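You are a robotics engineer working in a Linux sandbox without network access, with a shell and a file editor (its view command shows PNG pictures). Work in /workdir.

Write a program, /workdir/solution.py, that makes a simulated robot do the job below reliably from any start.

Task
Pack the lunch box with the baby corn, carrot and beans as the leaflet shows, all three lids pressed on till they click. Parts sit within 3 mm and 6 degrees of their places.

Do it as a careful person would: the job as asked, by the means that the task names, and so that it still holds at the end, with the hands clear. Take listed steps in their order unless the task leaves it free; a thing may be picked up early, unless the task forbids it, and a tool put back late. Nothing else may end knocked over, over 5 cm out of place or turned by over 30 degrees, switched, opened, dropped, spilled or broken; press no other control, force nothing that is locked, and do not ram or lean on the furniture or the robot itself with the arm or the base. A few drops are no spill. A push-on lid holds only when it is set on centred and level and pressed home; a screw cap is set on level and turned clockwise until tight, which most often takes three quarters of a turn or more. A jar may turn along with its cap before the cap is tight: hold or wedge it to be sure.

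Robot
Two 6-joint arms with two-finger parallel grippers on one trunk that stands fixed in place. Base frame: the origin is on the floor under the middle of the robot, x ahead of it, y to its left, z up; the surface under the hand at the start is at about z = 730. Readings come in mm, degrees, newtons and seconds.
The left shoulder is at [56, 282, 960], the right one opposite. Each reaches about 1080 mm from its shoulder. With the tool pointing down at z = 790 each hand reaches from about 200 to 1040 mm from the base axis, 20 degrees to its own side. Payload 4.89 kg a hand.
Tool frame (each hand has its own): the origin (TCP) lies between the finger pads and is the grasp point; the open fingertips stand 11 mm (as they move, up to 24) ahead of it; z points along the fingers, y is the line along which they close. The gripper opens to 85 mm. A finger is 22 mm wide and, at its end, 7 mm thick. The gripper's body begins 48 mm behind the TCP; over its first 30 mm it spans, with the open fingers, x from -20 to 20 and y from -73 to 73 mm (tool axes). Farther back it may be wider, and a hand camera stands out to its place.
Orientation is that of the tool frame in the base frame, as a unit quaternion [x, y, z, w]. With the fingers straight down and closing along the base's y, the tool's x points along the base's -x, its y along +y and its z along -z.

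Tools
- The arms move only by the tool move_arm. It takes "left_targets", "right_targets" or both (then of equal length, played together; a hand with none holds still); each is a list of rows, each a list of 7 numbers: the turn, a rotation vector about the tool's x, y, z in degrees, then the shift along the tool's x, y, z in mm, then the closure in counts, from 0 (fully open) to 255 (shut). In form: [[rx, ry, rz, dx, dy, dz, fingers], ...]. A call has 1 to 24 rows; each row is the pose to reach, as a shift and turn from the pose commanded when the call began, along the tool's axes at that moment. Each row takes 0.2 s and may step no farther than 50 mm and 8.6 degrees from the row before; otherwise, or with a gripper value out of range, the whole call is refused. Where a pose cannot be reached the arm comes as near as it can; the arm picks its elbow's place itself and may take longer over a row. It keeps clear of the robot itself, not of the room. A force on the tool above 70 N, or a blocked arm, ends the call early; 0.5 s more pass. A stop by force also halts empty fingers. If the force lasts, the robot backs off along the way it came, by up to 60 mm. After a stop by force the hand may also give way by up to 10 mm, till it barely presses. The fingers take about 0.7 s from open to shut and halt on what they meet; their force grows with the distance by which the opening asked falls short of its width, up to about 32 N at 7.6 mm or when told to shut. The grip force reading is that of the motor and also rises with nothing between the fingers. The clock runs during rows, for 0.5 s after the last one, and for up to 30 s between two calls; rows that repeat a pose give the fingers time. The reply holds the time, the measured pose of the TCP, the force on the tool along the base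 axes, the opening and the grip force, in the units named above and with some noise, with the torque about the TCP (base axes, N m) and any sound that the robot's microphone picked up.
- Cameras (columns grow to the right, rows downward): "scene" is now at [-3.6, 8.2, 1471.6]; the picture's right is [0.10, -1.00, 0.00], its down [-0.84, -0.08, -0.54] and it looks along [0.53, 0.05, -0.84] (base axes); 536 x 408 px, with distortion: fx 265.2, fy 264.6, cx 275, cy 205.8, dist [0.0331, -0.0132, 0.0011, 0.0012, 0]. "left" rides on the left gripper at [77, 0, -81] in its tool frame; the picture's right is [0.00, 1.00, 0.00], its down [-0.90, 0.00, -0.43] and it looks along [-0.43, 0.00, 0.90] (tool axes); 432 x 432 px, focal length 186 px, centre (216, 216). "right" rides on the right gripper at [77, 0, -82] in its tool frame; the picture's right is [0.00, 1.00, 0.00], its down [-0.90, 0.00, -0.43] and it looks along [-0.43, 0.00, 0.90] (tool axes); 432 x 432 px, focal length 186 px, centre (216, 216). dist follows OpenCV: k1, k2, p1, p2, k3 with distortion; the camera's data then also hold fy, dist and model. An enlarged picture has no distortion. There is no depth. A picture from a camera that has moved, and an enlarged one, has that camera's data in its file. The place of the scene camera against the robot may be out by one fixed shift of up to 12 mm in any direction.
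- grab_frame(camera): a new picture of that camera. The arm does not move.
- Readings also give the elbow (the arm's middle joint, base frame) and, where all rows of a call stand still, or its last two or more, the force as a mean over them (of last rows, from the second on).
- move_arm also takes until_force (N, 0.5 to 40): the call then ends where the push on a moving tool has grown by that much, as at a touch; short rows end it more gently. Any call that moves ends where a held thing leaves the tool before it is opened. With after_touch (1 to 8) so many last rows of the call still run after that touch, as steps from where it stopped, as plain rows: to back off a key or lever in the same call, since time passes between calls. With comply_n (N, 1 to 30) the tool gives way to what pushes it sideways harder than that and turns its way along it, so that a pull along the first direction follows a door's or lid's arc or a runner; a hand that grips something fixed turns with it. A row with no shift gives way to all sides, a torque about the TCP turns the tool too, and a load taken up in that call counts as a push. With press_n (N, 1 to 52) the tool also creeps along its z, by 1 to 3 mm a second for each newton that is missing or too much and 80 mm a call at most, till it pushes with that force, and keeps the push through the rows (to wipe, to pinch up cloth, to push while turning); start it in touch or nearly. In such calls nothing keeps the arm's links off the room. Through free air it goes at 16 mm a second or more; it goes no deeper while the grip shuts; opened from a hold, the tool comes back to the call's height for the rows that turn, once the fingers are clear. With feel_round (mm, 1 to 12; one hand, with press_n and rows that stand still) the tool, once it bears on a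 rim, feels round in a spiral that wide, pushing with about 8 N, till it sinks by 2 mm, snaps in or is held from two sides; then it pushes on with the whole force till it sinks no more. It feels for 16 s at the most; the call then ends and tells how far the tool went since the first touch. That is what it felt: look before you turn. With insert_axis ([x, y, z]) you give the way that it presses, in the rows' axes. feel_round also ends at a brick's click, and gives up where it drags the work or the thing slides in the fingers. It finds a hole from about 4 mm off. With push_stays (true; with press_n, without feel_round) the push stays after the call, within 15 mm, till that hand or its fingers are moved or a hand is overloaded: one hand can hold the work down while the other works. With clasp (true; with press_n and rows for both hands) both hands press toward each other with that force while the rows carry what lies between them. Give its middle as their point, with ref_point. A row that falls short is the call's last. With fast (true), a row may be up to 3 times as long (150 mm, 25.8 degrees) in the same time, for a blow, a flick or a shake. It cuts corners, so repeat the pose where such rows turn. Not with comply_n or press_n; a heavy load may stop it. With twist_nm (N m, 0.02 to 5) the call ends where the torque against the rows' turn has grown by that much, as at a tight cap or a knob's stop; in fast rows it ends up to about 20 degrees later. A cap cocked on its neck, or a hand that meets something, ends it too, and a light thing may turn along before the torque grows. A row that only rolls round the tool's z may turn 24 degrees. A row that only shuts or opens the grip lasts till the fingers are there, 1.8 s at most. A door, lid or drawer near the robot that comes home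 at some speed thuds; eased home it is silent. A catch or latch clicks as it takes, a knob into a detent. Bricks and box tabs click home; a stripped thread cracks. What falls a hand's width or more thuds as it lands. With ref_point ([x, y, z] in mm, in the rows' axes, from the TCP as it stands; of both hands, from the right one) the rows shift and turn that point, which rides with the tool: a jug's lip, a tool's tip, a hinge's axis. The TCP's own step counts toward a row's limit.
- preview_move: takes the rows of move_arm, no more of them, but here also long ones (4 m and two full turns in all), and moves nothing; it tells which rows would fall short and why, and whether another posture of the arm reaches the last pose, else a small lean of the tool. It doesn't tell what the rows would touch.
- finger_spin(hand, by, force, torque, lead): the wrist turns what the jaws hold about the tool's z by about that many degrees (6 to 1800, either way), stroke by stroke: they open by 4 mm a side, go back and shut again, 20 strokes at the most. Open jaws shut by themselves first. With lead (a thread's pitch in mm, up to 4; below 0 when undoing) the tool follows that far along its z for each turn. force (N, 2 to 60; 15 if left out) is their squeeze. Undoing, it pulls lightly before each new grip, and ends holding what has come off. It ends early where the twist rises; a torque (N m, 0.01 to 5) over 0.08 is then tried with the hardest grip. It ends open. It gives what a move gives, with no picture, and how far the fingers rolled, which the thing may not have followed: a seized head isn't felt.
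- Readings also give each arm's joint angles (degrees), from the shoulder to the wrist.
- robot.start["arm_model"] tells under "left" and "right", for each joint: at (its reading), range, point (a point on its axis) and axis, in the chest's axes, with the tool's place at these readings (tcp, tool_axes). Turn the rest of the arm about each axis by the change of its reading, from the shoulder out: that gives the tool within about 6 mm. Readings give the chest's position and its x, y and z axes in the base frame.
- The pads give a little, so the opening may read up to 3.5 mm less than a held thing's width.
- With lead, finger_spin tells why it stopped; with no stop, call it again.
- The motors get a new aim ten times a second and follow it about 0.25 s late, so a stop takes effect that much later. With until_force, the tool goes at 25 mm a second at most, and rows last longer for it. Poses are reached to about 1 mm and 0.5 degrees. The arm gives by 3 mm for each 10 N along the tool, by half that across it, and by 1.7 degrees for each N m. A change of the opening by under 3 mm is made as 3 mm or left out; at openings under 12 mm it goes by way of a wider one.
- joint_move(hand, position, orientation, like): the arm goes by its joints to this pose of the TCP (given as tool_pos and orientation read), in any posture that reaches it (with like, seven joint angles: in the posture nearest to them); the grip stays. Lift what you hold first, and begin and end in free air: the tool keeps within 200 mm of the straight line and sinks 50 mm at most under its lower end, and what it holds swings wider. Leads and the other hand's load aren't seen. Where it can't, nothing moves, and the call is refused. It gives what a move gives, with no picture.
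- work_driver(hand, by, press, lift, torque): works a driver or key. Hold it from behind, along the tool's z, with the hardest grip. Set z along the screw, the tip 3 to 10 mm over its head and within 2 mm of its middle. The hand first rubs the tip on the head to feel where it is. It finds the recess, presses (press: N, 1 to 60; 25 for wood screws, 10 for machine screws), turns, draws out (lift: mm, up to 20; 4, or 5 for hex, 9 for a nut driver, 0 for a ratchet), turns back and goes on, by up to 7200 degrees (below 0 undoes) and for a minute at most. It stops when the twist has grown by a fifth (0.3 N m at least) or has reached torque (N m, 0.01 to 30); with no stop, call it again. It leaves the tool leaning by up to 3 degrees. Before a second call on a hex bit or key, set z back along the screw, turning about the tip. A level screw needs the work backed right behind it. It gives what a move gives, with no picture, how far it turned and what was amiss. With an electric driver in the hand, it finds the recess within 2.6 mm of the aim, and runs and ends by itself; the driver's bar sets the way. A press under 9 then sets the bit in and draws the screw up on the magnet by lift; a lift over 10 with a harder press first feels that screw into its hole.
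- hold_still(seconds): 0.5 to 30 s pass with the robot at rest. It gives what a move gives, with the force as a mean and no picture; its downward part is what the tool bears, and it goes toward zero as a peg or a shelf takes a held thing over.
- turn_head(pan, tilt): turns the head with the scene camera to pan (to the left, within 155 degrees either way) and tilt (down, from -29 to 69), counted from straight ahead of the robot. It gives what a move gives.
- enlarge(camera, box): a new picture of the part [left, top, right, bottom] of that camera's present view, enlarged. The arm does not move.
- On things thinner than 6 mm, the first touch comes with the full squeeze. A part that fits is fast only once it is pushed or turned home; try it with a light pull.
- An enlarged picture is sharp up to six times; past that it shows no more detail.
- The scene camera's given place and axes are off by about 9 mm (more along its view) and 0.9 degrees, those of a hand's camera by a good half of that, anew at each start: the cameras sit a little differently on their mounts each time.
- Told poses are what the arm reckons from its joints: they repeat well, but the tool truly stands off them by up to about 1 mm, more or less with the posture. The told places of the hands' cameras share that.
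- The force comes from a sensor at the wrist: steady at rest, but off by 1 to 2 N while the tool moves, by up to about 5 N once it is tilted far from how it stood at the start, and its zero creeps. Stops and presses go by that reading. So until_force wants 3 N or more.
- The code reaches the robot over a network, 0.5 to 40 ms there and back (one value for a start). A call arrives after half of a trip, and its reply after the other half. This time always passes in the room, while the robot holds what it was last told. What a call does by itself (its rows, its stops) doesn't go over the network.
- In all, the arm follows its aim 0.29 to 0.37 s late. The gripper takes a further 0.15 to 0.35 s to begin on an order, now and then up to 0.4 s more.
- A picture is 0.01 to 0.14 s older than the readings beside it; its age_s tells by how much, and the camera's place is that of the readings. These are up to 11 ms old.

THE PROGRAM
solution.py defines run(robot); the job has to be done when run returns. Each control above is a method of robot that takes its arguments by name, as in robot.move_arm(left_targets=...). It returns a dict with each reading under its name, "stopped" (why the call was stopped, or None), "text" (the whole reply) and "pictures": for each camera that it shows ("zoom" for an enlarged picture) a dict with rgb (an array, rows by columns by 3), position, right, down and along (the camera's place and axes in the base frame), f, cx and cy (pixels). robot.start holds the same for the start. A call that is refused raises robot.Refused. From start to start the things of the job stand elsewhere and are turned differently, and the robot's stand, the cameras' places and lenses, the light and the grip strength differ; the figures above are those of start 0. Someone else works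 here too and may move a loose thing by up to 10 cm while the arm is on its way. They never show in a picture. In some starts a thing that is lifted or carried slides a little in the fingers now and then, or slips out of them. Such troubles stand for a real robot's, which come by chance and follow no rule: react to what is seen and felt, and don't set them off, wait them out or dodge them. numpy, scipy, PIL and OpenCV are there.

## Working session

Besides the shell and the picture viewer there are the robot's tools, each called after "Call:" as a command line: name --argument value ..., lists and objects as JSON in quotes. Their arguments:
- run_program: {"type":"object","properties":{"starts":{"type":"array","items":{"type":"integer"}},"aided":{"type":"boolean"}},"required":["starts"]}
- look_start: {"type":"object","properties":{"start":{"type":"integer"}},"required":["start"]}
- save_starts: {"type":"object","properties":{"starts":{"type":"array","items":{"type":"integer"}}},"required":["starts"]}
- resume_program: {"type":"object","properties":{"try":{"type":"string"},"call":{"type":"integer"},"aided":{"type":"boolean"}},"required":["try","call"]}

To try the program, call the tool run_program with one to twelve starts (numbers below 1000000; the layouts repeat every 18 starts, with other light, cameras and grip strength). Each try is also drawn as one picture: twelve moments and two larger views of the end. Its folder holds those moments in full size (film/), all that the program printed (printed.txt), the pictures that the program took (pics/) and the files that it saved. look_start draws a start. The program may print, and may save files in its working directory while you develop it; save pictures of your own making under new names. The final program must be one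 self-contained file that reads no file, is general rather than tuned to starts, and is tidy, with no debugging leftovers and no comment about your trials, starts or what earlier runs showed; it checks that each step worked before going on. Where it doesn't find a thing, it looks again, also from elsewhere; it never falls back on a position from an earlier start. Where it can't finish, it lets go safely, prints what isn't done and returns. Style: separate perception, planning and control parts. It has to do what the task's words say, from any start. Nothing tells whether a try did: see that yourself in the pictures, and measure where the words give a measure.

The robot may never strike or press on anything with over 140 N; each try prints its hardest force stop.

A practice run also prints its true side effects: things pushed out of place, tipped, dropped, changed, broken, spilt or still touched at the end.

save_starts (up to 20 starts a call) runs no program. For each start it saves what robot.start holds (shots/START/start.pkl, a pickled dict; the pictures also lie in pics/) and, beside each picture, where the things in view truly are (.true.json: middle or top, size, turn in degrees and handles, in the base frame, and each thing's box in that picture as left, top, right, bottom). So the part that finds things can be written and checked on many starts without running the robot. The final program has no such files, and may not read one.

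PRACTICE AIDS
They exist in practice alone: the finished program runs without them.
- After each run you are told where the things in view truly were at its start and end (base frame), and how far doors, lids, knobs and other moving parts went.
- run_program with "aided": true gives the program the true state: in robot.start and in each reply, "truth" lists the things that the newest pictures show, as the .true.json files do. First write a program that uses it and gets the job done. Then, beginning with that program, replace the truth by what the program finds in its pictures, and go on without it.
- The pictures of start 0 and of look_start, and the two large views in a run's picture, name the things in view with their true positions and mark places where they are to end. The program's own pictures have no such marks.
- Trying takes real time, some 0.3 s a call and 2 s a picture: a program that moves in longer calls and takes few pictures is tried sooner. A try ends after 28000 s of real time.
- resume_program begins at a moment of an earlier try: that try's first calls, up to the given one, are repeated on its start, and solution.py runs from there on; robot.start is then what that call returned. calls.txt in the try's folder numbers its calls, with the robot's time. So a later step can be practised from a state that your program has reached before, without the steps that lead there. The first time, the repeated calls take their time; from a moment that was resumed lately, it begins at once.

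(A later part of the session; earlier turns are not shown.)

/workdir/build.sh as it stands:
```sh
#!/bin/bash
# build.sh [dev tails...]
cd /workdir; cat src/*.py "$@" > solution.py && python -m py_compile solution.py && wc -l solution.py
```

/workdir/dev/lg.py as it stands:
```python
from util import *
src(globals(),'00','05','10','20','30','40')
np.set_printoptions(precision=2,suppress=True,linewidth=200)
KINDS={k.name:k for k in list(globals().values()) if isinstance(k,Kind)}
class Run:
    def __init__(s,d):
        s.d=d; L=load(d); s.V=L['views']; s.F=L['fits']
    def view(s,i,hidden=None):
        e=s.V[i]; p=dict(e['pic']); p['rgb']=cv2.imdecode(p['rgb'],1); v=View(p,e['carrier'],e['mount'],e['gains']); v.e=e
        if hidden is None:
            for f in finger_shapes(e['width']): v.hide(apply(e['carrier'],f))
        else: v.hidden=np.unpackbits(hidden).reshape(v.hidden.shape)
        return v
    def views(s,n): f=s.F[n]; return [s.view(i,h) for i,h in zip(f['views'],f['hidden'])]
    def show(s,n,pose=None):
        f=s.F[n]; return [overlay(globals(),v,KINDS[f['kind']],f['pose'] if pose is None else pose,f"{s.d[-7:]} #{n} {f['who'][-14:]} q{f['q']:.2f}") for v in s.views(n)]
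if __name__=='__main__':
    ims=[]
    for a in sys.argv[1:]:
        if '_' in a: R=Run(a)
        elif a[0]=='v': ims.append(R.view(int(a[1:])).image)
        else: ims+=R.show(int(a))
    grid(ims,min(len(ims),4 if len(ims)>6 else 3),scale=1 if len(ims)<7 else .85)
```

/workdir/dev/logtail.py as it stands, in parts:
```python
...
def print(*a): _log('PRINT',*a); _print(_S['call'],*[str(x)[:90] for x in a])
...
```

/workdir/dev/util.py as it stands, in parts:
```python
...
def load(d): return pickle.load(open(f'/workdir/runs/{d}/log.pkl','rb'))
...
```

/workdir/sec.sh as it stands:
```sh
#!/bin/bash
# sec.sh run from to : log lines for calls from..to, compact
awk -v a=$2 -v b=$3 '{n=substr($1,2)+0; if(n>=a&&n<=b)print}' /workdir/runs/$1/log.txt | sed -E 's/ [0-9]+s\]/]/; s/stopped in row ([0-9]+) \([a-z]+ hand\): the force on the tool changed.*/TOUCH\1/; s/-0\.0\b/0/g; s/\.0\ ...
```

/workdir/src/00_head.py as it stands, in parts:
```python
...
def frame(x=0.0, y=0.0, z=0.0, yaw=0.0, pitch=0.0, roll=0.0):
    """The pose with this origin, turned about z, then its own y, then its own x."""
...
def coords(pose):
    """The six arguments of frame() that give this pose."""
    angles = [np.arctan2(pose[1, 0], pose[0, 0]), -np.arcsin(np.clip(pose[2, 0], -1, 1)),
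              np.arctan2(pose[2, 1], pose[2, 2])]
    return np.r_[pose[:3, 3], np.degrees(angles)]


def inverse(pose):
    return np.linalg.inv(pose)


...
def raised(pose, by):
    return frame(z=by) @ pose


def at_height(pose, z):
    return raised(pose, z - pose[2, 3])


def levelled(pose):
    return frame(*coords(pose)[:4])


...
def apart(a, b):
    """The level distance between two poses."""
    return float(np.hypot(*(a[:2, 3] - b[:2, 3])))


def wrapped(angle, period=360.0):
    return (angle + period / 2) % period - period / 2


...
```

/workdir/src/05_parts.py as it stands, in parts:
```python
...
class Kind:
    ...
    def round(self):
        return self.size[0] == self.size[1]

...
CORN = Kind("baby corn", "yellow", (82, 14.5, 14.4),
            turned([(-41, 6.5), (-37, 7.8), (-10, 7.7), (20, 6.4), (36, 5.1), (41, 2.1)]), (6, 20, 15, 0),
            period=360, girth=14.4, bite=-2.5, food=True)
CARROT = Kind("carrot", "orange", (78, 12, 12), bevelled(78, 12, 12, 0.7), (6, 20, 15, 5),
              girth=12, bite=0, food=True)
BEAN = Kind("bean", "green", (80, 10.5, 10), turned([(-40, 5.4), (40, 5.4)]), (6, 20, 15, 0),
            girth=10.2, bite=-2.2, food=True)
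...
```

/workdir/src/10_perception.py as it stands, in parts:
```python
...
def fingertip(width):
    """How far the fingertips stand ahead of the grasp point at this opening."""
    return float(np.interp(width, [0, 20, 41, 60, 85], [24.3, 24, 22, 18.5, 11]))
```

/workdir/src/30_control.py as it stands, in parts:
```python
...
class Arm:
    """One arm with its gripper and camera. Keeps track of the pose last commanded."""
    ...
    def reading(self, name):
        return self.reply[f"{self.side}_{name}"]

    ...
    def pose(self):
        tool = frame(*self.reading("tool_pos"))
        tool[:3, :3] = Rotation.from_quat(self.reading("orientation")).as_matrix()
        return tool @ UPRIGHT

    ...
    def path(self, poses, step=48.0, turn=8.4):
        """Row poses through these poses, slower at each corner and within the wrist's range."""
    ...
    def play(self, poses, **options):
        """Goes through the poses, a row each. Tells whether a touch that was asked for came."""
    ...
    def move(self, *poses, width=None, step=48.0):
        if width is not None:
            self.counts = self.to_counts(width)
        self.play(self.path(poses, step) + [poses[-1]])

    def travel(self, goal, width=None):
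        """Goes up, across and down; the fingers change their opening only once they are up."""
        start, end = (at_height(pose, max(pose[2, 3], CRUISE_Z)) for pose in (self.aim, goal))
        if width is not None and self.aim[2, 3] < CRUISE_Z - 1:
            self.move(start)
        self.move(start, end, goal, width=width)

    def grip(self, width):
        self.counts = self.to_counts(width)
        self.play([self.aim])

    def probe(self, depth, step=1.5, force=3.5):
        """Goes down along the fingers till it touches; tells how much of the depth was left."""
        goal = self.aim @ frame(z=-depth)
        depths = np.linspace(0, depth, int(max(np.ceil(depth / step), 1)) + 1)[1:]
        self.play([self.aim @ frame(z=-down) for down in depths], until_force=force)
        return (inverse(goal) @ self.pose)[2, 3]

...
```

```bash
cd /workdir; ./sec.sh 017_start11 159 162; grep -n "^16[0-3]\b" runs/017_start11/calls.txt | cut -c1-120; cat > dev/exp_drag.py <<'EOF'

def run(robot):
    arm=Arm(robot,'left')
    def corn():
        r=robot.grab_frame(camera='left'); T=r['truth']
        b=[t for t in T if t['name']=='lunch box']
        c=min([t for t in T if 'corn' in t['name']],key=lambda t:np.hypot(t['centre'][0]-573,t['centre'][1]-100))
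        print('   corn',c['centre'],c['yaw'],c['tilt'],[t['centre'] for t in T if 'divider' in t['name']][:1]); return np.array(c['centre'],float),c['yaw']
    def st(s): print(s,np.round(coords(arm.pose)[:4],1),arm.reading('ft_force'),arm.width)
    def up():
        arm.move(at_height(arm.aim,850))
    def drag(dx,dy,dyaw,yaw,w,extra):
        c,cy=corn(); h=frame(c[0]-5,c[1],760.4+fingertip(w),yaw+(cy if dyaw else 0))
        arm.travel(raised(h,6),width=w); arm.probe(9,step=1,force=3); st('touch')
        a=raised(arm.aim,-extra); b=frame(dx,dy)@a@frame(yaw=dyaw)
        arm.play([a,a]); st('bear')
        arm.play(arm.path([b],step=1.5,turn=2)); st(f'drag {dx,dy,dyaw,yaw,w,extra}'); up()
    drag(0,0,-8,90,36,0.5)
    drag(0,5,0,90,36,0.5)
    drag(0,-5,0,90,36,1.5)
    drag(4,0,0,90,36,0.5)
    drag(-4,0,0,0,0,0.5)
    drag(0,3,0,0,0,0.5)
    drag(0,-3,0,0,0,0.0)
    # outer face of shut fingers
    c,cy=corn(); h=frame(c[0]-5,c[1]-7.2-6.5-2.5,751+24.3,0)
    arm.travel(raised(h,35),width=0); print(arm.probe(35,step=3,force=3)); st('down')
    arm.play(arm.path([frame(0,7)@arm.aim],step=1.5)); st('outer push'); up()
    # pad
    c,cy=corn(); w=50; h=frame(c[0]-5,c[1]-7.2-2.5+w/2,749+fingertip(w),0)
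    arm.travel(raised(h,40),width=w); print(arm.probe(40,step=3,force=3)); st('down')
    arm.play(arm.path([frame(0,118.8-c[1]+2.5)@arm.aim],step=2)); st('pad push'); arm.move(frame(0,-2)@arm.aim); up(); corn()
EOF
./build.sh dev/exp_drag.py
```

```text
[159] l check_place/travel 3 [572.8,118.8,845.3,-0.6,-0.3,0.1] F [0.2,-0.1,-0.6] T [0.01,0.04,0.01] w 18.4 0.1 
[160] l check_place/travel 4 [622.7,118.1,845,-0.6,-0.1,0.2] F [-1.4,-0.2,0.6] T [0.03,-0.18,0] w 85.1 0 
[161] fit #137 check_place baby corn [572.2,108.8,753.2,-3.5,0,0] d [-1.1,-9.9,0,-3.3,0,0] q 0.19 ERR [-0.8,6.8,0.2] 8 179
[162] fit #138 check_place/check_base box [572.9,30.4,764,-0.1,0,0] d [-0.1,-0.1,0,0.1,0,0] q 0.99
[162] PLACED baby corn [-0.9,-9.7,0,-3.4,0,0]
[162] ===== baby corn [0,53.7,-10.8,0]
160:160 194.6 s move_arm
161:161 194.6 s enlarge
162:162 194.6 s enlarge
163:163 197.0 s move_arm
1201 solution.py
```

Call:
resume_program --try "017_start11" --call 162 --aided true

```text
start 11: the program crashed; ended at 195 s after 0 calls; force stops 0; side effects: none; picture: runs/018_start11/film.png
truly, at the start (base frame, mm): divider middle [697.0, 105.0, 757.0], turned 0.0 degrees; divider middle [697.0, -45.0, 757.0], turned 0.0 degrees; baby corn cob middle [527.0, 405.0, 749.0], turned 175.0 degrees; carrot baton middle [474.0, 195.0, 748.0], turned 136.0 degrees; trimmed bean middle [714.0, 327.0, 747.0], turned -176.0 degrees; baby corn cob middle [764.0, 278.0, 749.0], turned 26.0 degrees; carrot baton middle [655.0, 252.0, 748.0], turned -120.0 degrees; trimmed bean middle [413.0, 298.0, 735.0], turned 107.0 degrees; baby corn cob middle [717.0, 446.0, 737.0], turned -165.0 degrees; carrot baton middle [559.0, 442.0, 736.0], turned 4.0 degrees; trimmed bean middle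 [438.0, 10.0, 747.0], turned 28.0 degrees; sauce pot middle [790.0, 36.0, 748.0], turned 99.0 degrees; short chopstick middle [465.0, -245.0, 754.0], turned -90.0 degrees; short chopstick middle [505.0, -245.0, 754.0], turned -90.0 degrees; sauce pot lid middle [548.0, -267.0, 748.0], turned 79.0 degrees; lunch box lid middle [713.0, -245.0, 752.0], turned -90.0 degrees
truly, at the end (base frame, mm): divider middle [573.0, 70.0, 761.0], turned 90.0 degrees; divider middle [573.0, 20.0, 761.0], turned 90.0 degrees; baby corn cob middle [527.0, 405.0, 749.0], turned 175.0 degrees; carrot baton middle [474.0, 195.0, 748.0], turned 136.0 degrees; trimmed bean middle [714.0, 327.0, 747.0], turned -176.0 degrees; baby corn cob middle [573.0, 102.0, 753.0], turned 8.0 degrees; carrot baton middle [655.0, 252.0, 748.0], turned -120.0 degrees; trimmed bean middle [413.0, 298.0, 735.0], turned 107.0 degrees; baby corn cob middle [717.0, 446.0, 737.0], turned -165.0 degrees; carrot baton middle [559.0, 442.0, 736.0], turned 4.0 degrees; trimmed bean middle [438.0, 10.0, 747.0], turned 28.0 degrees; sauce pot middle [790.0, 36.0, 748.0], turned 99.0 degrees; short chopstick middle [465.0, -245.0, 754.0], turned -90.0 degrees; short chopstick middle [505.0, -245.0, 754.0], turned -90.0 degrees; sauce pot lid middle [548.0, -267.0, 748.0], turned 79.0 degrees; lunch box lid middle [713.0, -245.0, 752.0], turned -90.0 degrees
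Traceback (most recent call last):
  File "solution.py", line 1172, in run
    arm=Arm(robot,'left')
  File "solution.py", line 679, in __init__
    self.picture = robot.start["pictures"][side]
                   ~~~~~~~~~~~~~~~~~~~~~~~^^^^^^
KeyError: 'left'
```

```bash
cd /workdir; sed -i "s/^    arm=Arm(robot,'left')/    robot.start['pictures']['left']=robot.grab_frame(camera='left')['pictures']['left']\n    arm=Arm(robot,'left')/" dev/exp_drag.py; ./build.sh dev/exp_drag.py; wc -l src/*.py
```

```text
1202 solution.py
   77 src/00_head.py
  118 src/05_parts.py
  318 src/10_perception.py
  143 src/20_planning.py
  181 src/30_control.py
  332 src/40_task.py
 1169 total
```

Call:
resume_program --try "017_start11" --call 162 --aided true

```text
start 11: the program ran to its end; ended at 278 s after 55 calls; force stops 0; side effects: none; picture: runs/019_start11/film.png
truly, at the start (base frame, mm): divider middle [697.0, 105.0, 757.0], turned 0.0 degrees; divider middle [697.0, -45.0, 757.0], turned 0.0 degrees; baby corn cob middle [527.0, 405.0, 749.0], turned 175.0 degrees; carrot baton middle [474.0, 195.0, 748.0], turned 136.0 degrees; trimmed bean middle [714.0, 327.0, 747.0], turned -176.0 degrees; baby corn cob middle [764.0, 278.0, 749.0], turned 26.0 degrees; carrot baton middle [655.0, 252.0, 748.0], turned -120.0 degrees; trimmed bean middle [413.0, 298.0, 735.0], turned 107.0 degrees; baby corn cob middle [717.0, 446.0, 737.0], turned -165.0 degrees; carrot baton middle [559.0, 442.0, 736.0], turned 4.0 degrees; trimmed bean middle [438.0, 10.0, 747.0], turned 28.0 degrees; sauce pot middle [790.0, 36.0, 748.0], turned 99.0 degrees; short chopstick middle [465.0, -245.0, 754.0], turned -90.0 degrees; short chopstick middle [505.0, -245.0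, 754.0], turned -90.0 degrees; sauce pot lid middle [548.0, -267.0, 748.0], turned 79.0 degrees; lunch box lid middle [713.0, -245.0, 752.0], turned -90.0 degrees
truly, at the end (base frame, mm): divider middle [573.0, 70.0, 761.0], turned 90.0 degrees; divider middle [573.0, 20.0, 761.0], turned 90.0 degrees; baby corn cob middle [527.0, 405.0, 749.0], turned 175.0 degrees; carrot baton middle [474.0, 195.0, 748.0], turned 136.0 degrees; trimmed bean middle [714.0, 327.0, 747.0], turned -176.0 degrees; baby corn cob middle [571.0, 119.0, 753.0], turned 11.0 degrees; carrot baton middle [655.0, 252.0, 748.0], turned -120.0 degrees; trimmed bean middle [413.0, 298.0, 735.0], turned 107.0 degrees; baby corn cob middle [717.0, 446.0, 737.0], turned -165.0 degrees; carrot baton middle [559.0, 442.0, 736.0], turned 4.0 degrees; trimmed bean middle [438.0, 10.0, 747.0], turned 28.0 degrees; sauce pot middle [790.0, 36.0, 748.0], turned 99.0 degrees; short chopstick middle [465.0, -245.0, 754.0], turned -90.0 degrees; short chopstick middle [505.0, -245.0, 754.0], turned -90.0 degrees; sauce pot lid middle [548.0, -267.0, 748.0], turned 79.0 degrees; lunch box lid middle [713.0, -245.0, 752.0], turned -90.0 degrees
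   corn [573.0, 102.0, 753.0] 8.0 179 [[573.0, 70.0, 761.0]]
touch [568.1 102.3 783.2  98.2] [-0.3, -0.1, 1.3] 36.9
bear [568.2 102.3 783.2  98.2] [-0.6, -0.1, 1.1] 36.9
drag (0, 0, -8, 90, 36, 0.5) [568.2 101.4 782.9  90.2] [-0.2, -0.7, 3.2] 36.9
   corn [573.0, 102.0, 753.0] 8.0 179 [[573.0, 70.0, 761.0]]
touch [568.1 102.1 783.   90.2] [-0.9, 0.2, 1.1] 36.9
bear [568.2 102.1 783.   90.2] [-0.7, 0.3, 1.0] 36.9
drag (0, 5, 0, 90, 36, 0.5) [567.8 106.2 784.   90.2] [-1.3, -0.8, 3.5] 36.9
   corn [573.0, 102.0, 753.0] 8.0 179 [[573.0, 70.0, 761.0]]
touch [568.3 102.3 783.1  90.2] [-0.6, 0.1, 1.2] 36.9
bear [568.4 102.3 783.   90.2] [-0.5, 0.4, 3.2] 36.9
drag (0, -5, 0, 90, 36, 1.5) [568.9  97.7 784.2  90.2] [-0.5, 1.2, 6.7] 36.9
   corn [573.0, 101.0, 753.0] 8.0 179 [[573.0, 70.0, 761.0]]
touch [568.4 101.2 783.2  90.2] [-0.4, 0.3, 1.4] 36.9
bear [568.5 101.2 783.2  90.2] [-0.6, 0.5, 1.1] 36.9
drag (4, 0, 0, 90, 36, 0.5) [571.3 100.9 783.   90.2] [-2.1, -0.3, 3.4] 36.9
   corn [573.0, 101.0, 753.0] 8.0 179 [[573.0, 70.0, 761.0]]
touch [5.684e+02 1.011e+02 7.840e+02 3.000e-01] [0.2, 0.3, 0.9] 0.0
bear [5.684e+02 1.011e+02 7.840e+02 3.000e-01] [0.1, 0.5, 1.0] 0.0
drag (-4, 0, 0, 0, 0, 0.5) [5.648e+02 1.008e+02 7.841e+02 3.000e-01] [2.0, 0.6, 2.8] 0.0
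   corn [573.0, 101.0, 753.0] 8.0 179 [[573.0, 70.0, 761.0]]
touch [5.683e+02 1.010e+02 7.837e+02 3.000e-01] [-0.2, -0.1, 0.8] 0.0
bear [5.682e+02 1.010e+02 7.837e+02 3.000e-01] [-0.2, 0.2, 0.4] 0.0
drag (0, 3, 0, 0, 0, 0.5) [5.680e+02 1.037e+02 7.845e+02 3.000e-01] [-1.0, -0.7, 3.3] 0.0
   corn [573.0, 102.0, 753.0] 8.0 179 [[573.0, 70.0, 761.0]]
touch [5.683e+02 1.025e+02 7.839e+02 3.000e-01] [0.2, -0.4, 1.0] 0.0
bear [5.683e+02 1.025e+02 7.839e+02 3.000e-01] [0.0, -0.2, 1.0] 0.0
drag (0, -3, 0, 0, 0, 0.0) [5.685e+02 9.900e+01 7.838e+02 3.000e-01] [-0.1, 0.3, 0.3] 0.0
   corn [573.0, 102.0, 753.0] 8.0 179 [[573.0, 70.0, 761.0]]
1.1000000000000227
down [5.683e+02 8.550e+01 7.764e+02 3.000e-01] [0.0, -0.3, 1.4] 0.0
outer push [5.683e+02 9.220e+01 7.786e+02 5.000e-01] [0.5, -3.0, 4.2] 0.0
   corn [572.0, 109.0, 753.0] 11.0 136 [[573.0, 70.0, 761.0]]
6.057894736842059
down [5.671e+02 1.247e+02 7.754e+02 3.000e-01] [-0.3, 0.9, 0.0] 50.4
pad push [5.678e+02 1.364e+02 7.766e+02 3.000e-01] [-0.9, -2.9, 3.0] 50.7
   corn [571.0, 119.0, 753.0] 11.0 136 [[573.0, 70.0, 761.0]]
```

```bash
cd /workdir; cat > dev/exp_drop.py <<'EOF'

def run(robot):
    robot.start['pictures']['left']=robot.grab_frame(camera='left')['pictures']['left']
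    arm=Arm(robot,'left'); at=np.array([764,278.]); spot=np.array([570,290.])
    def corn(at):
        T=robot.grab_frame(camera='left')['truth']
        c=min([t for t in T if 'corn' in t['name']],key=lambda t:np.hypot(*(t['centre'][:2]-at)))
        return np.array(c['centre'],float),c['yaw'],c['tilt']
    arm.travel(frame(*at,850),width=40); c,cy,t0=corn(at)
    for h,p,o in [(26,0,4),(26,6,4),(26,-6,4),(26,14,4),(26,-14,4),(26,0,10),(10,0,4),(10,7,4),(10,-7,4),(5,0,4)]:
        res=[]
        for k in range(6):
            g=frame(c[0],c[1],749.2+21.6,cy)
            arm.move(at_height(g,max(arm.aim[2,3],800)),g,width=26); arm.grip(9.9)
            r=frame(*spot,749.2+h+.3*k,0,p)@frame(z=21.6)
            arm.move(raised(g,45),raised(r,15),r); arm.play([r]); a=arm.pose@frame(z=-21.6); arm.grip(arm.width+o)
            arm.move(raised(r,30)); c,cy,t=corn(spot)
            res.append(f'({c[0]-a[0,3]:.0f},{c[1]-a[1,3]:.0f},{cy-coords(a)[3]:.0f}{"R" if abs(t-t0)>20 else ""})'); t0=t
        print(h,p,o,*res)
EOF
./build.sh dev/exp_drop.py
```

```text
1188 solution.py
```

Call:
resume_program --try "017_start11" --call 162 --aided true

```text
start 11: the program crashed; ended at 203 s after 4 calls; force stops 0; side effects: none; picture: runs/020_start11/film.png
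truly, at the start (base frame, mm): divider middle [697.0, 105.0, 757.0], turned 0.0 degrees; divider middle [697.0, -45.0, 757.0], turned 0.0 degrees; baby corn cob middle [527.0, 405.0, 749.0], turned 175.0 degrees; carrot baton middle [474.0, 195.0, 748.0], turned 136.0 degrees; trimmed bean middle [714.0, 327.0, 747.0], turned -176.0 degrees; baby corn cob middle [764.0, 278.0, 749.0], turned 26.0 degrees; carrot baton middle [655.0, 252.0, 748.0], turned -120.0 degrees; trimmed bean middle [413.0, 298.0, 735.0], turned 107.0 degrees; baby corn cob middle [717.0, 446.0, 737.0], turned -165.0 degrees; carrot baton middle [559.0, 442.0, 736.0], turned 4.0 degrees; trimmed bean middle [438.0, 10.0, 747.0], turned 28.0 degrees; sauce pot middle [790.0, 36.0, 748.0], turned 99.0 degrees; short chopstick middle [465.0, -245.0, 754.0], turned -90.0 degrees; short chopstick middle [505.0, -245.0, 754.0], turned -90.0 degrees; sauce pot lid middle [548.0, -267.0, 748.0], turned 79.0 degrees; lunch box lid middle [713.0, -245.0, 752.0], turned -90.0 degrees
truly, at the end (base frame, mm): divider middle [573.0, 70.0, 761.0], turned 90.0 degrees; divider middle [573.0, 20.0, 761.0], turned 90.0 degrees; baby corn cob middle [527.0, 405.0, 749.0], turned 175.0 degrees; carrot baton middle [474.0, 195.0, 748.0], turned 136.0 degrees; trimmed bean middle [714.0, 327.0, 747.0], turned -176.0 degrees; baby corn cob middle [573.0, 102.0, 753.0], turned 8.0 degrees; carrot baton middle [655.0, 252.0, 748.0], turned -120.0 degrees; trimmed bean middle [413.0, 298.0, 735.0], turned 107.0 degrees; baby corn cob middle [717.0, 446.0, 737.0], turned -165.0 degrees; carrot baton middle [559.0, 442.0, 736.0], turned 4.0 degrees; trimmed bean middle [438.0, 10.0, 747.0], turned 28.0 degrees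; sauce pot middle [790.0, 36.0, 748.0], turned 99.0 degrees; short chopstick middle [465.0, -245.0, 754.0], turned -90.0 degrees; short chopstick middle [505.0, -245.0, 754.0], turned -90.0 degrees; sauce pot lid middle [548.0, -267.0, 748.0], turned 79.0 degrees; lunch box lid middle [713.0, -245.0, 752.0], turned -90.0 degrees
Traceback (most recent call last):
  File "solution.py", line 1183, in run
    arm.move(at_height(g,max(arm.aim[2,3],800)),g,width=26); arm.grip(9.9)
    ~~~~~~~~^^^^^^^^^^^^^^^^^^^^^^^^^^^^^^^^^^^^^^^^^^^^^^^
  File "solution.py", line 775, in move
    self.play(self.path(poses, step) + [poses[-1]])
    ~~~~~~~~~^^^^^^^^^^^^^^^^^^^^^^^^^^^^^^^^^^^^^^
  File "solution.py", line 769, in play
    raise Setback(stop or f"the {self.side} hand cannot reach there")
<run_path>.Setback: the left hand cannot reach there
```

```bash
cd /workdir; sed -i "s/arm.travel(frame(\*at,850),width=40)/arm.travel(frame(*at,850)@frame(50),width=40)/; s/arm.move(raised(r,30)); /arm.move(raised(r,15),frame(*spot,835)@frame(45)); /" dev/exp_drop.py; ./build.sh dev/exp_drop.py
```

```text
1188 solution.py
```

Call:
resume_program --try "017_start11" --call 162 --aided true

```text
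start 11: the program crashed; ended at 203 s after 4 calls; force stops 0; side effects: none; picture: runs/021_start11/film.png
truly, at the start (base frame, mm): divider middle [697.0, 105.0, 757.0], turned 0.0 degrees; divider middle [697.0, -45.0, 757.0], turned 0.0 degrees; baby corn cob middle [527.0, 405.0, 749.0], turned 175.0 degrees; carrot baton middle [474.0, 195.0, 748.0], turned 136.0 degrees; trimmed bean middle [714.0, 327.0, 747.0], turned -176.0 degrees; baby corn cob middle [764.0, 278.0, 749.0], turned 26.0 degrees; carrot baton middle [655.0, 252.0, 748.0], turned -120.0 degrees; trimmed bean middle [413.0, 298.0, 735.0], turned 107.0 degrees; baby corn cob middle [717.0, 446.0, 737.0], turned -165.0 degrees; carrot baton middle [559.0, 442.0, 736.0], turned 4.0 degrees; trimmed bean middle [438.0, 10.0, 747.0], turned 28.0 degrees; sauce pot middle [790.0, 36.0, 748.0], turned 99.0 degrees; short chopstick middle [465.0, -245.0, 754.0], turned -90.0 degrees; short chopstick middle [505.0, -245.0, 754.0], turned -90.0 degrees; sauce pot lid middle [548.0, -267.0, 748.0], turned 79.0 degrees; lunch box lid middle [713.0, -245.0, 752.0], turned -90.0 degrees
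truly, at the end (base frame, mm): divider middle [573.0, 70.0, 761.0], turned 90.0 degrees; divider middle [573.0, 20.0, 761.0], turned 90.0 degrees; baby corn cob middle [527.0, 405.0, 749.0], turned 175.0 degrees; carrot baton middle [474.0, 195.0, 748.0], turned 136.0 degrees; trimmed bean middle [714.0, 327.0, 747.0], turned -176.0 degrees; baby corn cob middle [573.0, 102.0, 753.0], turned 8.0 degrees; carrot baton middle [655.0, 252.0, 748.0], turned -120.0 degrees; trimmed bean middle [413.0, 298.0, 735.0], turned 107.0 degrees; baby corn cob middle [717.0, 446.0, 737.0], turned -165.0 degrees; carrot baton middle [559.0, 442.0, 736.0], turned 4.0 degrees; trimmed bean middle [438.0, 10.0, 747.0], turned 28.0 degrees; sauce pot middle [790.0, 36.0, 748.0], turned 99.0 degrees; short chopstick middle [465.0, -245.0, 754.0], turned -90.0 degrees; short chopstick middle [505.0, -245.0, 754.0], turned -90.0 degrees; sauce pot lid middle [548.0, -267.0, 748.0], turned 79.0 degrees; lunch box lid middle [713.0, -245.0, 752.0], turned -90.0 degrees
Traceback (most recent call last):
  File "solution.py", line 1183, in run
    arm.move(at_height(g,max(arm.aim[2,3],800)),g,width=26); arm.grip(9.9)
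    ~~~~~~~~^^^^^^^^^^^^^^^^^^^^^^^^^^^^^^^^^^^^^^^^^^^^^^^
  File "solution.py", line 775, in move
    self.play(self.path(poses, step) + [poses[-1]])
    ~~~~~~~~~^^^^^^^^^^^^^^^^^^^^^^^^^^^^^^^^^^^^^^
  File "solution.py", line 769, in play
    raise Setback(stop or f"the {self.side} hand cannot reach there")
<run_path>.Setback: the left hand cannot reach there
```

```bash
cd /workdir; cat runs/021_start11/calls.txt | tail -5; ls runs/021_start11 runs/021_start11/pics | head -20; python - <<'EOF'
import pickle
L=pickle.load(open('/workdir/runs/017_start11/log.pkl','rb'))
for v in L['views']:
    if 123<=v['call']<=148: print(v['call'],v['carrier'][:3,3].round(),[(t['centre'],t['yaw']) for t in v['truth'] if 'corn' in t['name']])
EOF
```

```text
162 194.6 s enlarge
163 194.6 s grab_frame
164 198.0 s move_arm
165 198.0 s grab_frame
166 202.9 s move_arm
runs/021_start11:
calls.txt
film
film.png
pics
printed.txt
solution.py

runs/021_start11/pics:
190_zoom.json
190_zoom.png
191_left.json
191_left.png
193_left.json
193_left.png
123 [622.  21. 845.] [([527.0, 405.0, 749.0], 175.0), ([764.0, 278.0, 749.0], 26.0), ([717.0, 446.0, 737.0], -165.0)]
125 [730. 237. 890.] [([527.0, 405.0, 749.0], 175.0), ([764.0, 278.0, 749.0], 26.0), ([717.0, 446.0, 737.0], -165.0)]
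127 [655. 254. 845.] [([527.0, 405.0, 749.0], 175.0), ([764.0, 278.0, 749.0], 26.0), ([717.0, 446.0, 737.0], -165.0)]
128 [655. 254. 845.] [([527.0, 405.0, 749.0], 175.0), ([764.0, 278.0, 749.0], 26.0), ([717.0, 446.0, 737.0], -165.0)]
130 [770. 333. 890.] [([527.0, 405.0, 749.0], 175.0), ([764.0, 278.0, 749.0], 26.0), ([717.0, 446.0, 737.0], -165.0)]
133 [817. 221. 890.] [([527.0, 405.0, 749.0], 175.0), ([764.0, 278.0, 749.0], 26.0), ([717.0, 446.0, 737.0], -165.0)]
135 [763. 275. 845.] [([527.0, 405.0, 749.0], 175.0), ([764.0, 278.0, 749.0], 26.0), ([717.0, 446.0, 737.0], -165.0)]
137 [781. 337. 890.] [([527.0, 405.0, 749.0], 175.0), ([764.0, 278.0, 749.0], 26.0), ([717.0, 446.0, 737.0], -165.0)]
139 [844. 286. 855.] [([527.0, 405.0, 749.0], 175.0), ([764.0, 278.0, 749.0], 26.0), ([717.0, 446.0, 737.0], -165.0)]
141 [782. 229. 865.] [([527.0, 405.0, 749.0], 175.0), ([764.0, 278.0, 749.0], 26.0), ([717.0, 446.0, 737.0], -165.0)]
144 [821. 228. 890.] [([527.0, 405.0, 749.0], 175.0), ([764.0, 278.0, 749.0], 26.0), ([717.0, 446.0, 737.0], -165.0)]
145 [821. 228. 890.] [([527.0, 405.0, 749.0], 175.0), ([764.0, 278.0, 749.0], 26.0), ([717.0, 446.0, 737.0], -165.0)]
147 [764. 281. 845.] [([527.0, 405.0, 749.0], 175.0), ([764.0, 278.0, 749.0], 26.0), ([717.0, 446.0, 737.0], -165.0)]
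```

```bash
cd /workdir; sed -n 1170,1190p solution.py; cat runs/021_start11/pics/193_left.json | head -c 600
```

```text
def run(robot):
    robot.start['pictures']['left']=robot.grab_frame(camera='left')['pictures']['left']
    arm=Arm(robot,'left'); at=np.array([764,278.]); spot=np.array([570,290.])
    def corn(at):
        T=robot.grab_frame(camera='left')['truth']
        c=min([t for t in T if 'corn' in t['name']],key=lambda t:np.hypot(*(t['centre'][:2]-at)))
        return np.array(c['centre'],float),c['yaw'],c['tilt']
    arm.travel(frame(*at,850)@frame(50),width=40); c,cy,t0=corn(at)
    for h,p,o in [(26,0,4),(26,6,4),(26,-6,4),(26,14,4),(26,-14,4),(26,0,10),(10,0,4),(10,7,4),(10,-7,4),(5,0,4)]:
        res=[]
        for k in range(6):
            g=frame(c[0],c[1],749.2+21.6,cy)
            arm.move(at_height(g,max(arm.aim[2,3],800)),g,width=26); arm.grip(9.9)
            r=frame(*spot,749.2+h+.3*k,0,p)@frame(z=21.6)
            arm.move(raised(g,45),raised(r,15),r); arm.play([r]); a=arm.pose@frame(z=-21.6); arm.grip(arm.width+o)
            arm.move(raised(r,15),frame(*spot,835)@frame(45)); c,cy,t=corn(spot)
            res.append(f'({c[0]-a[0,3]:.0f},{c[1]-a[1,3]:.0f},{cy-coords(a)[3]:.0f}{"R" if abs(t-t0)>20 else ""})'); t0=t
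        print(h,p,o,*res)
{"position": [737.3, 279.1, 930.7], "right": [-0.0048, 1.0, -0.0053], "down": [0.9041, 0.0066, 0.4271], "along": [0.4272, -0.0028, -0.9041], "f": 185.5, "cx": 216.0, "cy": 216.0, "age_s": 0.022}
```

View /workdir/runs/021_start11/pics/193_left.png

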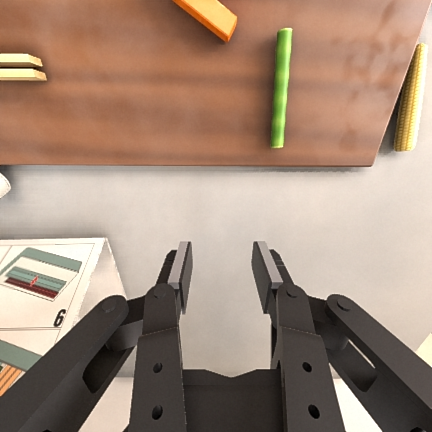

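```bash
cd /workdir; sed -i "s/at=np.array(\[764,278.\])/at=np.array([527,405.])/; s/g=frame(c\[0\],c\[1\],749.2+21.6,cy)/g=frame(c[0],c[1],749.2+21.6,cy)/" dev/exp_drop.py; ./build.sh dev/exp_drop.py; cd dev; python lg.py 017_start11 129 130 132 133 140 146; cp ../tmp/a.png ../tmp/b.png
```

```text
1188 solution.py
```

Call:
resume_program --try "017_start11" --call 162 --aided true

```text
start 11: the program ran to its end; ended at 808 s after 425 calls; force stops 0; side effects: none; picture: runs/022_start11/film.png
truly, at the start (base frame, mm): divider middle [697.0, 105.0, 757.0], turned 0.0 degrees; divider middle [697.0, -45.0, 757.0], turned 0.0 degrees; baby corn cob middle [527.0, 405.0, 749.0], turned 175.0 degrees; carrot baton middle [474.0, 195.0, 748.0], turned 136.0 degrees; trimmed bean middle [714.0, 327.0, 747.0], turned -176.0 degrees; baby corn cob middle [764.0, 278.0, 749.0], turned 26.0 degrees; carrot baton middle [655.0, 252.0, 748.0], turned -120.0 degrees; trimmed bean middle [413.0, 298.0, 735.0], turned 107.0 degrees; baby corn cob middle [717.0, 446.0, 737.0], turned -165.0 degrees; carrot baton middle [559.0, 442.0, 736.0], turned 4.0 degrees; trimmed bean middle [438.0, 10.0, 747.0], turned 28.0 degrees; sauce pot middle [790.0, 36.0, 748.0], turned 99.0 degrees; short chopstick middle [465.0, -245.0, 754.0], turned -90.0 degrees; short chopstick middle [505.0, -245.0, 754.0], turned -90.0 degrees; sauce pot lid middle [548.0, -267.0, 748.0], turned 79.0 degrees; lunch box lid middle [713.0, -245.0, 752.0], turned -90.0 degrees
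truly, at the end (base frame, mm): divider middle [573.0, 70.0, 761.0], turned 90.0 degrees; divider middle [573.0, 20.0, 761.0], turned 90.0 degrees; baby corn cob middle [569.0, 289.0, 749.0], turned 0.0 degrees; carrot baton middle [474.0, 195.0, 748.0], turned 136.0 degrees; baby corn cob middle [573.0, 102.0, 753.0], turned 8.0 degrees; carrot baton middle [655.0, 252.0, 748.0], turned -120.0 degrees; trimmed bean middle [413.0, 298.0, 735.0], turned 107.0 degrees; baby corn cob middle [717.0, 446.0, 737.0], turned -165.0 degrees; carrot baton middle [559.0, 442.0, 736.0], turned 4.0 degrees; trimmed bean middle [438.0, 10.0, 747.0], turned 28.0 degrees; sauce pot middle [790.0, 36.0, 748.0], turned 99.0 degrees; short chopstick middle [465.0, -245.0, 754.0], turned -90.0 degrees; short chopstick middle [505.0, -245.0, 754.0], turned -90.0 degrees; sauce pot lid middle [548.0, -267.0, 748.0], turned 79.0 degrees; lunch box lid middle [713.0, -245.0, 752.0], turned -90.0 degrees; chopstick cover middle [606.0, -245.0, 749.0], turned -90.0 degrees
26 0 4 (-2,0,1) (0,0,-0) (-1,0,-0) (-0,-1,-0) (-0,-1,-0) (-0,-0,-0)
26 6 4 (-3,1,1) (-1,-12,5R) (-2,1,1) (-2,-6,3R) (-2,-12,3) (-2,0,3)
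26 -6 4 (1,6,-0R) (2,26,-10R) (2,1,-0) (0,14,-1R) (3,34,-10R) (2,-29,7R)
26 14 4 (-5,0,-0) (-5,-1,2) (-4,-0,1) (-4,-0,-0) (-5,-0,-0) (-4,-0,0)
26 -14 4 (3,-0,1) (2,-0,2) (3,-0,1) (2,-0,1) (3,-0,1) (3,-0,-0)
26 0 10 (2,-28,6R) (-0,22,7R) (-0,-0,-2) (-1,1,2) (1,-0,-1) (-0,1,0)
10 0 4 (1,-0,0) (-0,-0,0) (0,-13,-0R) (-0,-0,-0) (0,5,-2R) (-0,-3,-4)
10 7 4 (-1,0,0) (-1,17,-4R) (-2,-1,0) (-1,-0,0) (-2,-0,-1) (-1,-0,1)
10 -7 4 (1,1,-0) (1,-0,-0) (1,-0,-0) (1,-0,-0) (3,5,-0R) (1,-6,1R)
5 0 4 (0,0,1) (0,0,1) (0,0,1) (-0,-0,-1) (0,-0,0) (-1,-1,0)
```

```bash
cd /workdir; cat > dev/exp_drop.py <<'EOF'

def run(robot):
    import pickle
    arm=Arm(robot,'left'); out=[]; rng=np.random.default_rng(int(abs(arm.pose[0,3])*10))
    arm.travel(frame(620,230,1070)); T=robot.grab_frame(camera='left')['truth']
    for kind,name,conds,n in [(CORN,'corn',[(h,p) for h in (28,38) for p in (14,-14,22,-22,30,-30)]+[(13,14),(13,-14),(14.5,-20),(13,20),(7,0)],3),(BEAN,'bean',[(28,0),(30,-22),(13,-18),(8,0)],3),(CARROT,'carrot',[(28,0),(30,-22),(12,-17)],2)]:
        C=[t for t in T if name in t['name'] and t['centre'][2]>744]
        if not C: continue
        t=max(C,key=lambda t:min(np.hypot(*np.subtract(t['centre'],o['centre'])[:2]) for o in T if o is not t)-.3*np.hypot(t['centre'][0]-520,t['centre'][1]-200))
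        y0=wrapped(t['yaw'],180); flip=frame(yaw=t['yaw']-y0); spot=frame(*t['centre'][:2],kind.resting_z,t['yaw']); d=kind.bite+fingertip(kind.girth)
        def see():
            T=robot.grab_frame(camera='left')['truth']
            c=min([t for t in T if name in t['name']],key=lambda t:np.hypot(*(t['centre'][:2]-spot[:2,3])))
            return frame(*c['centre'][:2],kind.resting_z,c['yaw']),c['tilt'],c['centre'][2]
        look=at_height(spot,845)@flip@frame(45)
        try:
            arm.travel(look,width=30); c,t0,z=see()
            for h,p in conds*n:
                g=c@frame(z=d)@flip
                arm.move(at_height(g,810),g,width=kind.girth+12); arm.grip(kind.girth-4.5)
                r=spot@frame(z=h+rng.uniform(0,1),pitch=p,roll=rng.uniform(-.4,.4))@frame(z=d)@flip
                arm.move(raised(g,45),raised(r,15),r); a=levelled(arm.pose@flip@frame(z=-d)); w=arm.width; arm.grip(arm.width+4)
                arm.move(raised(r,15),look); c,t,z=see()
                out.append((name,h,p,*coords(inverse(a)@c)[[0,1,3]],abs(t-t0)>20,w)); t0=t
                if z<744 or apart(c,spot)>60: break
        except Setback as e: print(name,e)
        pickle.dump(out,open('drops.pkl','wb'))
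    print(len(out))
EOF
./build.sh dev/exp_drop.py
```

```text
1197 solution.py
```

Call:
run_program --starts '[1,3,5,8,11]' --aided true

```text
start 1: the program ran to its end; ended at 644 s after 422 calls; force stops 0; side effects: none; picture: runs/023_start1/film.png
truly, at the start (base frame, mm): divider middle [647.0, 5.0, 757.0], turned 0.0 degrees; divider middle [647.0, -145.0, 757.0], turned 0.0 degrees; baby corn cob middle [727.0, 203.0, 748.0], turned -138.0 degrees; carrot baton middle [733.0, 304.0, 745.0], turned 133.0 degrees; trimmed bean middle [435.0, 232.0, 747.0], turned 112.0 degrees; baby corn cob middle [723.0, -33.0, 749.0], turned 54.0 degrees; carrot baton middle [410.0, 42.0, 748.0], turned -40.0 degrees; trimmed bean middle [366.0, 197.0, 735.0], turned -104.0 degrees; baby corn cob middle [627.0, 147.0, 749.0], turned 69.0 degrees; carrot baton middle [400.0, -96.0, 748.0], turned 44.0 degrees; trimmed bean middle [583.0, 347.0, 743.0], turned -105.0 degrees; sauce pot middle [707.0, -190.0, 753.0], turned 43.0 degrees; short chopstick middle [415.0, -345.0, 754.0], turned -90.0 degrees; short chopstick middle [455.0, -345.0, 754.0], turned -90.0 degrees; sauce pot lid middle [503.0, -320.0, 748.0], turned -90.0 degrees; lunch box lid middle [663.0, -345.0, 752.0], turned -90.0 degrees
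truly, at the end (base frame, mm): divider middle [647.0, 5.0, 757.0], turned 0.0 degrees; divider middle [647.0, -145.0, 757.0], turned 0.0 degrees; trimmed bean middle [435.0, 231.0, 747.0], turned 112.0 degrees; baby corn cob middle [723.0, -33.0, 749.0], turned 54.0 degrees; carrot baton middle [414.0, 38.0, 748.0], turned -40.0 degrees; trimmed bean middle [366.0, 197.0, 735.0], turned -104.0 degrees; baby corn cob middle [626.0, 146.0, 749.0], turned 69.0 degrees; carrot baton middle [400.0, -96.0, 748.0], turned 44.0 degrees; trimmed bean middle [583.0, 347.0, 743.0], turned -105.0 degrees; sauce pot middle [707.0, -190.0, 753.0], turned 43.0 degrees; short chopstick middle [415.0, -345.0, 754.0], turned -90.0 degrees; short chopstick middle [455.0, -345.0, 754.0], turned -90.0 degrees; sauce pot lid middle [503.0, -320.0, 748.0], turned -90.0 degrees; lunch box lid middle [663.0, -345.0, 752.0], turned -90.0 degrees; chopstick cover middle [556.0, -345.0, 749.0], turned -90.0 degrees; lunch box middle [523.0, -70.0, 764.0], turned -90.0 degrees
69

start 3: the program ran to its end; ended at 280 s after 178 calls; force stops 1, the hardest at 70 N; side effects: none; picture: runs/023_start3/film.png
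truly, at the start (base frame, mm): divider middle [747.0, 105.0, 757.0], turned 0.0 degrees; divider middle [747.0, -45.0, 757.0], turned 0.0 degrees; baby corn cob middle [735.0, 405.0, 749.0], turned -122.0 degrees; carrot baton middle [541.0, 232.0, 748.0], turned -103.0 degrees; trimmed bean middle [512.0, 310.0, 747.0], turned 32.0 degrees; baby corn cob middle [843.0, 415.0, 743.0], turned 39.0 degrees; carrot baton middle [776.0, 311.0, 748.0], turned -144.0 degrees; trimmed bean middle [522.0, 415.0, 747.0], turned 156.0 degrees; baby corn cob middle [646.0, 176.0, 749.0], turned -144.0 degrees; carrot baton middle [487.0, 92.0, 748.0], turned 89.0 degrees; trimmed bean middle [608.0, 445.0, 744.0], turned 102.0 degrees; sauce pot middle [490.0, 4.0, 753.0], turned 0.0 degrees; short chopstick middle [515.0, -245.0, 754.0], turned -90.0 degrees; short chopstick middle [555.0, -245.0, 754.0], turned -90.0 degrees; sauce pot lid middle [603.0, -220.0, 748.0], turned -90.0 degrees; lunch box lid middle [792.0, -319.0, 752.0], turned 68.0 degrees
truly, at the end (base frame, mm): divider middle [747.0, 105.0, 757.0], turned 0.0 degrees; divider middle [747.0, -45.0, 757.0], turned 0.0 degrees; baby corn cob middle [735.0, 405.0, 749.0], turned -122.0 degrees; carrot baton middle [542.0, 228.0, 748.0], turned -103.0 degrees; trimmed bean middle [507.0, 317.0, 747.0], turned 32.0 degrees; baby corn cob middle [843.0, 415.0, 743.0], turned 40.0 degrees; carrot baton middle [776.0, 311.0, 748.0], turned -144.0 degrees; trimmed bean middle [522.0, 415.0, 747.0], turned 156.0 degrees; baby corn cob middle [637.0, 200.0, 749.0], turned -161.0 degrees; carrot baton middle [487.0, 92.0, 748.0], turned 89.0 degrees; trimmed bean middle [608.0, 446.0, 743.0], turned 102.0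 degrees; sauce pot middle [490.0, 4.0, 753.0], turned 0.0 degrees; short chopstick middle [515.0, -245.0, 754.0], turned -90.0 degrees; short chopstick middle [555.0, -245.0, 754.0], turned -90.0 degrees; sauce pot lid middle [603.0, -220.0, 748.0], turned -90.0 degrees; lunch box lid middle [792.0, -319.0, 752.0], turned 68.0 degrees
corn stopped in row 7 (left hand): the force on the tool passed its limit at 70 N (the readings are from after the stop); the commanded pose is now the measured one
28

start 5: the program ran to its end; ended at 630 s after 398 calls; force stops 0; side effects: none; picture: runs/023_start5/film.png
truly, at the start (base frame, mm): divider middle [747.0, 55.0, 757.0], turned 0.0 degrees; divider middle [747.0, -95.0, 757.0], turned 0.0 degrees; baby corn cob middle [809.0, 243.0, 749.0], turned 85.0 degrees; carrot baton middle [756.0, 395.0, 745.0], turned -112.0 degrees; trimmed bean middle [748.0, 237.0, 747.0], turned -121.0 degrees; baby corn cob middle [512.0, 390.0, 737.0], turned 4.0 degrees; carrot baton middle [652.0, 369.0, 748.0], turned -46.0 degrees; trimmed bean middle [602.0, 141.0, 747.0], turned -169.0 degrees; baby corn cob middle [523.0, 282.0, 749.0], turned 81.0 degrees; carrot baton middle [476.0, 73.0, 745.0], turned -72.0 degrees; trimmed bean middle [794.0, -17.0, 747.0], turned -45.0 degrees; sauce pot middle [513.0, -115.0, 753.0], turned -47.0 degrees; short chopstick middle [515.0, -295.0, 754.0], turned -90.0 degrees; short chopstick middle [555.0, -295.0, 754.0], turned -90.0 degrees; sauce pot lid middle [603.0, -270.0, 748.0], turned -90.0 degrees; lunch box lid middle [765.0, -341.0, 752.0], turned -83.0 degrees
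truly, at the end (base frame, mm): divider middle [747.0, 55.0, 757.0], turned 0.0 degrees; divider middle [747.0, -95.0, 757.0], turned 0.0 degrees; baby corn cob middle [809.0, 243.0, 749.0], turned 85.0 degrees; carrot baton middle [756.0, 395.0, 745.0], turned -112.0 degrees; trimmed bean middle [748.0, 237.0, 747.0], turned -121.0 degrees; baby corn cob middle [512.0, 390.0, 737.0], turned 4.0 degrees; carrot baton middle [652.0, 369.0, 748.0], turned -47.0 degrees; trimmed bean middle [601.0, 141.0, 747.0], turned -169.0 degrees; baby corn cob middle [523.0, 281.0, 749.0], turned 81.0 degrees; carrot baton middle [474.0, 73.0, 743.0], turned -76.0 degrees; trimmed bean middle [794.0, -17.0, 747.0], turned -45.0 degrees; sauce pot middle [513.0, -115.0, 753.0], turned -47.0 degrees; short chopstick middle [515.0, -295.0, 754.0], turned -90.0 degrees; short chopstick middle [555.0, -295.0, 754.0], turned -90.0 degrees; sauce pot lid middle [603.0, -270.0, 748.0], turned -90.0 degrees; lunch box lid middle [765.0, -341.0, 752.0], turned -83.0 degrees
65

start 8: the program ran to its end; ended at 648 s after 416 calls; force stops 0; side effects: none; picture: runs/023_start8/film.png
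truly, at the start (base frame, mm): divider middle [697.0, 55.0, 757.0], turned 0.0 degrees; divider middle [697.0, -95.0, 757.0], turned 0.0 degrees; baby corn cob middle [724.0, 414.0, 737.0], turned 160.0 degrees; carrot baton middle [446.0, 363.0, 748.0], turned 16.0 degrees; trimmed bean middle [624.0, 337.0, 747.0], turned -79.0 degrees; baby corn cob middle [677.0, 235.0, 749.0], turned 152.0 degrees; carrot baton middle [780.0, 283.0, 746.0], turned 169.0 degrees; trimmed bean middle [536.0, 206.0, 747.0], turned 13.0 degrees; baby corn cob middle [477.0, 280.0, 749.0], turned 16.0 degrees; carrot baton middle [668.0, 25.0, 748.0], turned -85.0 degrees; trimmed bean middle [449.0, 77.0, 747.0], turned -37.0 degrees; sauce pot middle [436.0, -46.0, 753.0], turned -180.0 degrees; short chopstick middle [465.0, -295.0, 754.0], turned -90.0 degrees; short chopstick middle [505.0, -295.0, 754.0], turned -90.0 degrees; sauce pot lid middle [553.0, -270.0, 748.0], turned -90.0 degrees; lunch box lid middle [713.0, -295.0, 752.0], turned -90.0 degrees
truly, at the end (base frame, mm): divider middle [697.0, 55.0, 757.0], turned 0.0 degrees; divider middle [697.0, -95.0, 757.0], turned 0.0 degrees; baby corn cob middle [724.0, 414.0, 737.0], turned 160.0 degrees; carrot baton middle [441.0, 408.0, 736.0], turned 12.0 degrees; trimmed bean middle [624.0, 337.0, 747.0], turned -79.0 degrees; baby corn cob middle [677.0, 234.0, 749.0], turned 151.0 degrees; carrot baton middle [781.0, 283.0, 746.0], turned 169.0 degrees; trimmed bean middle [537.0, 205.0, 747.0], turned 13.0 degrees; baby corn cob middle [477.0, 280.0, 749.0], turned 16.0 degrees; carrot baton middle [668.0, 25.0, 748.0], turned -85.0 degrees; trimmed bean middle [449.0, 77.0, 747.0], turned -37.0 degrees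; sauce pot middle [436.0, -46.0, 753.0], turned -180.0 degrees; short chopstick middle [465.0, -295.0, 754.0], turned -90.0 degrees; short chopstick middle [505.0, -295.0, 754.0], turned -90.0 degrees; sauce pot lid middle [553.0, -270.0, 748.0], turned -90.0 degrees; lunch box lid middle [713.0, -295.0, 752.0], turned -90.0 degrees
68

start 11: the program ran to its end; ended at 141 s after 92 calls; force stops 0; side effects: lb bean2 on the floor; picture: runs/023_start11/film.png
truly, at the start (base frame, mm): divider middle [697.0, 105.0, 757.0], turned 0.0 degrees; divider middle [697.0, -45.0, 757.0], turned 0.0 degrees; baby corn cob middle [527.0, 405.0, 749.0], turned 175.0 degrees; carrot baton middle [474.0, 195.0, 748.0], turned 136.0 degrees; trimmed bean middle [714.0, 327.0, 747.0], turned -176.0 degrees; baby corn cob middle [764.0, 278.0, 749.0], turned 26.0 degrees; carrot baton middle [655.0, 252.0, 748.0], turned -120.0 degrees; trimmed bean middle [413.0, 298.0, 735.0], turned 107.0 degrees; baby corn cob middle [717.0, 446.0, 737.0], turned -165.0 degrees; carrot baton middle [559.0, 442.0, 736.0], turned 4.0 degrees; trimmed bean middle [438.0, 10.0, 747.0], turned 28.0 degrees; sauce pot middle [790.0, 36.0, 748.0], turned 99.0 degrees; short chopstick middle [465.0, -245.0, 754.0], turned -90.0 degrees; short chopstick middle [505.0, -245.0, 754.0], turned -90.0 degrees; sauce pot lid middle [548.0, -267.0, 748.0], turned 79.0 degrees; lunch box lid middle [713.0, -245.0, 752.0], turned -90.0 degrees
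truly, at the end (base frame, mm): divider middle [697.0, 105.0, 757.0], turned 0.0 degrees; divider middle [697.0, -45.0, 757.0], turned 0.0 degrees; baby corn cob middle [527.0, 405.0, 749.0], turned 175.0 degrees; carrot baton middle [473.0, 199.0, 748.0], turned 134.0 degrees; trimmed bean middle [714.0, 327.0, 747.0], turned -176.0 degrees; baby corn cob middle [821.0, 204.0, 737.0], turned 52.0 degrees; carrot baton middle [655.0, 252.0, 748.0], turned -120.0 degrees; trimmed bean middle [413.0, 298.0, 735.0], turned 107.0 degrees; carrot baton middle [559.0, 442.0, 736.0], turned 4.0 degrees; trimmed bean middle [265.0, 90.0, 5.0], turned -164.0 degrees; sauce pot middle [790.0, 36.0, 748.0], turned 99.0 degrees; short chopstick middle [465.0, -245.0, 754.0], turned -90.0 degrees; short chopstick middle [505.0, -245.0, 754.0], turned -90.0 degrees; sauce pot lid middle [548.0, -267.0, 748.0], turned 79.0 degrees; lunch box lid middle [713.0, -245.0, 752.0], turned -90.0 degrees; chopstick cover middle [606.0, -245.0, 749.0], turned -90.0 degrees
14
```

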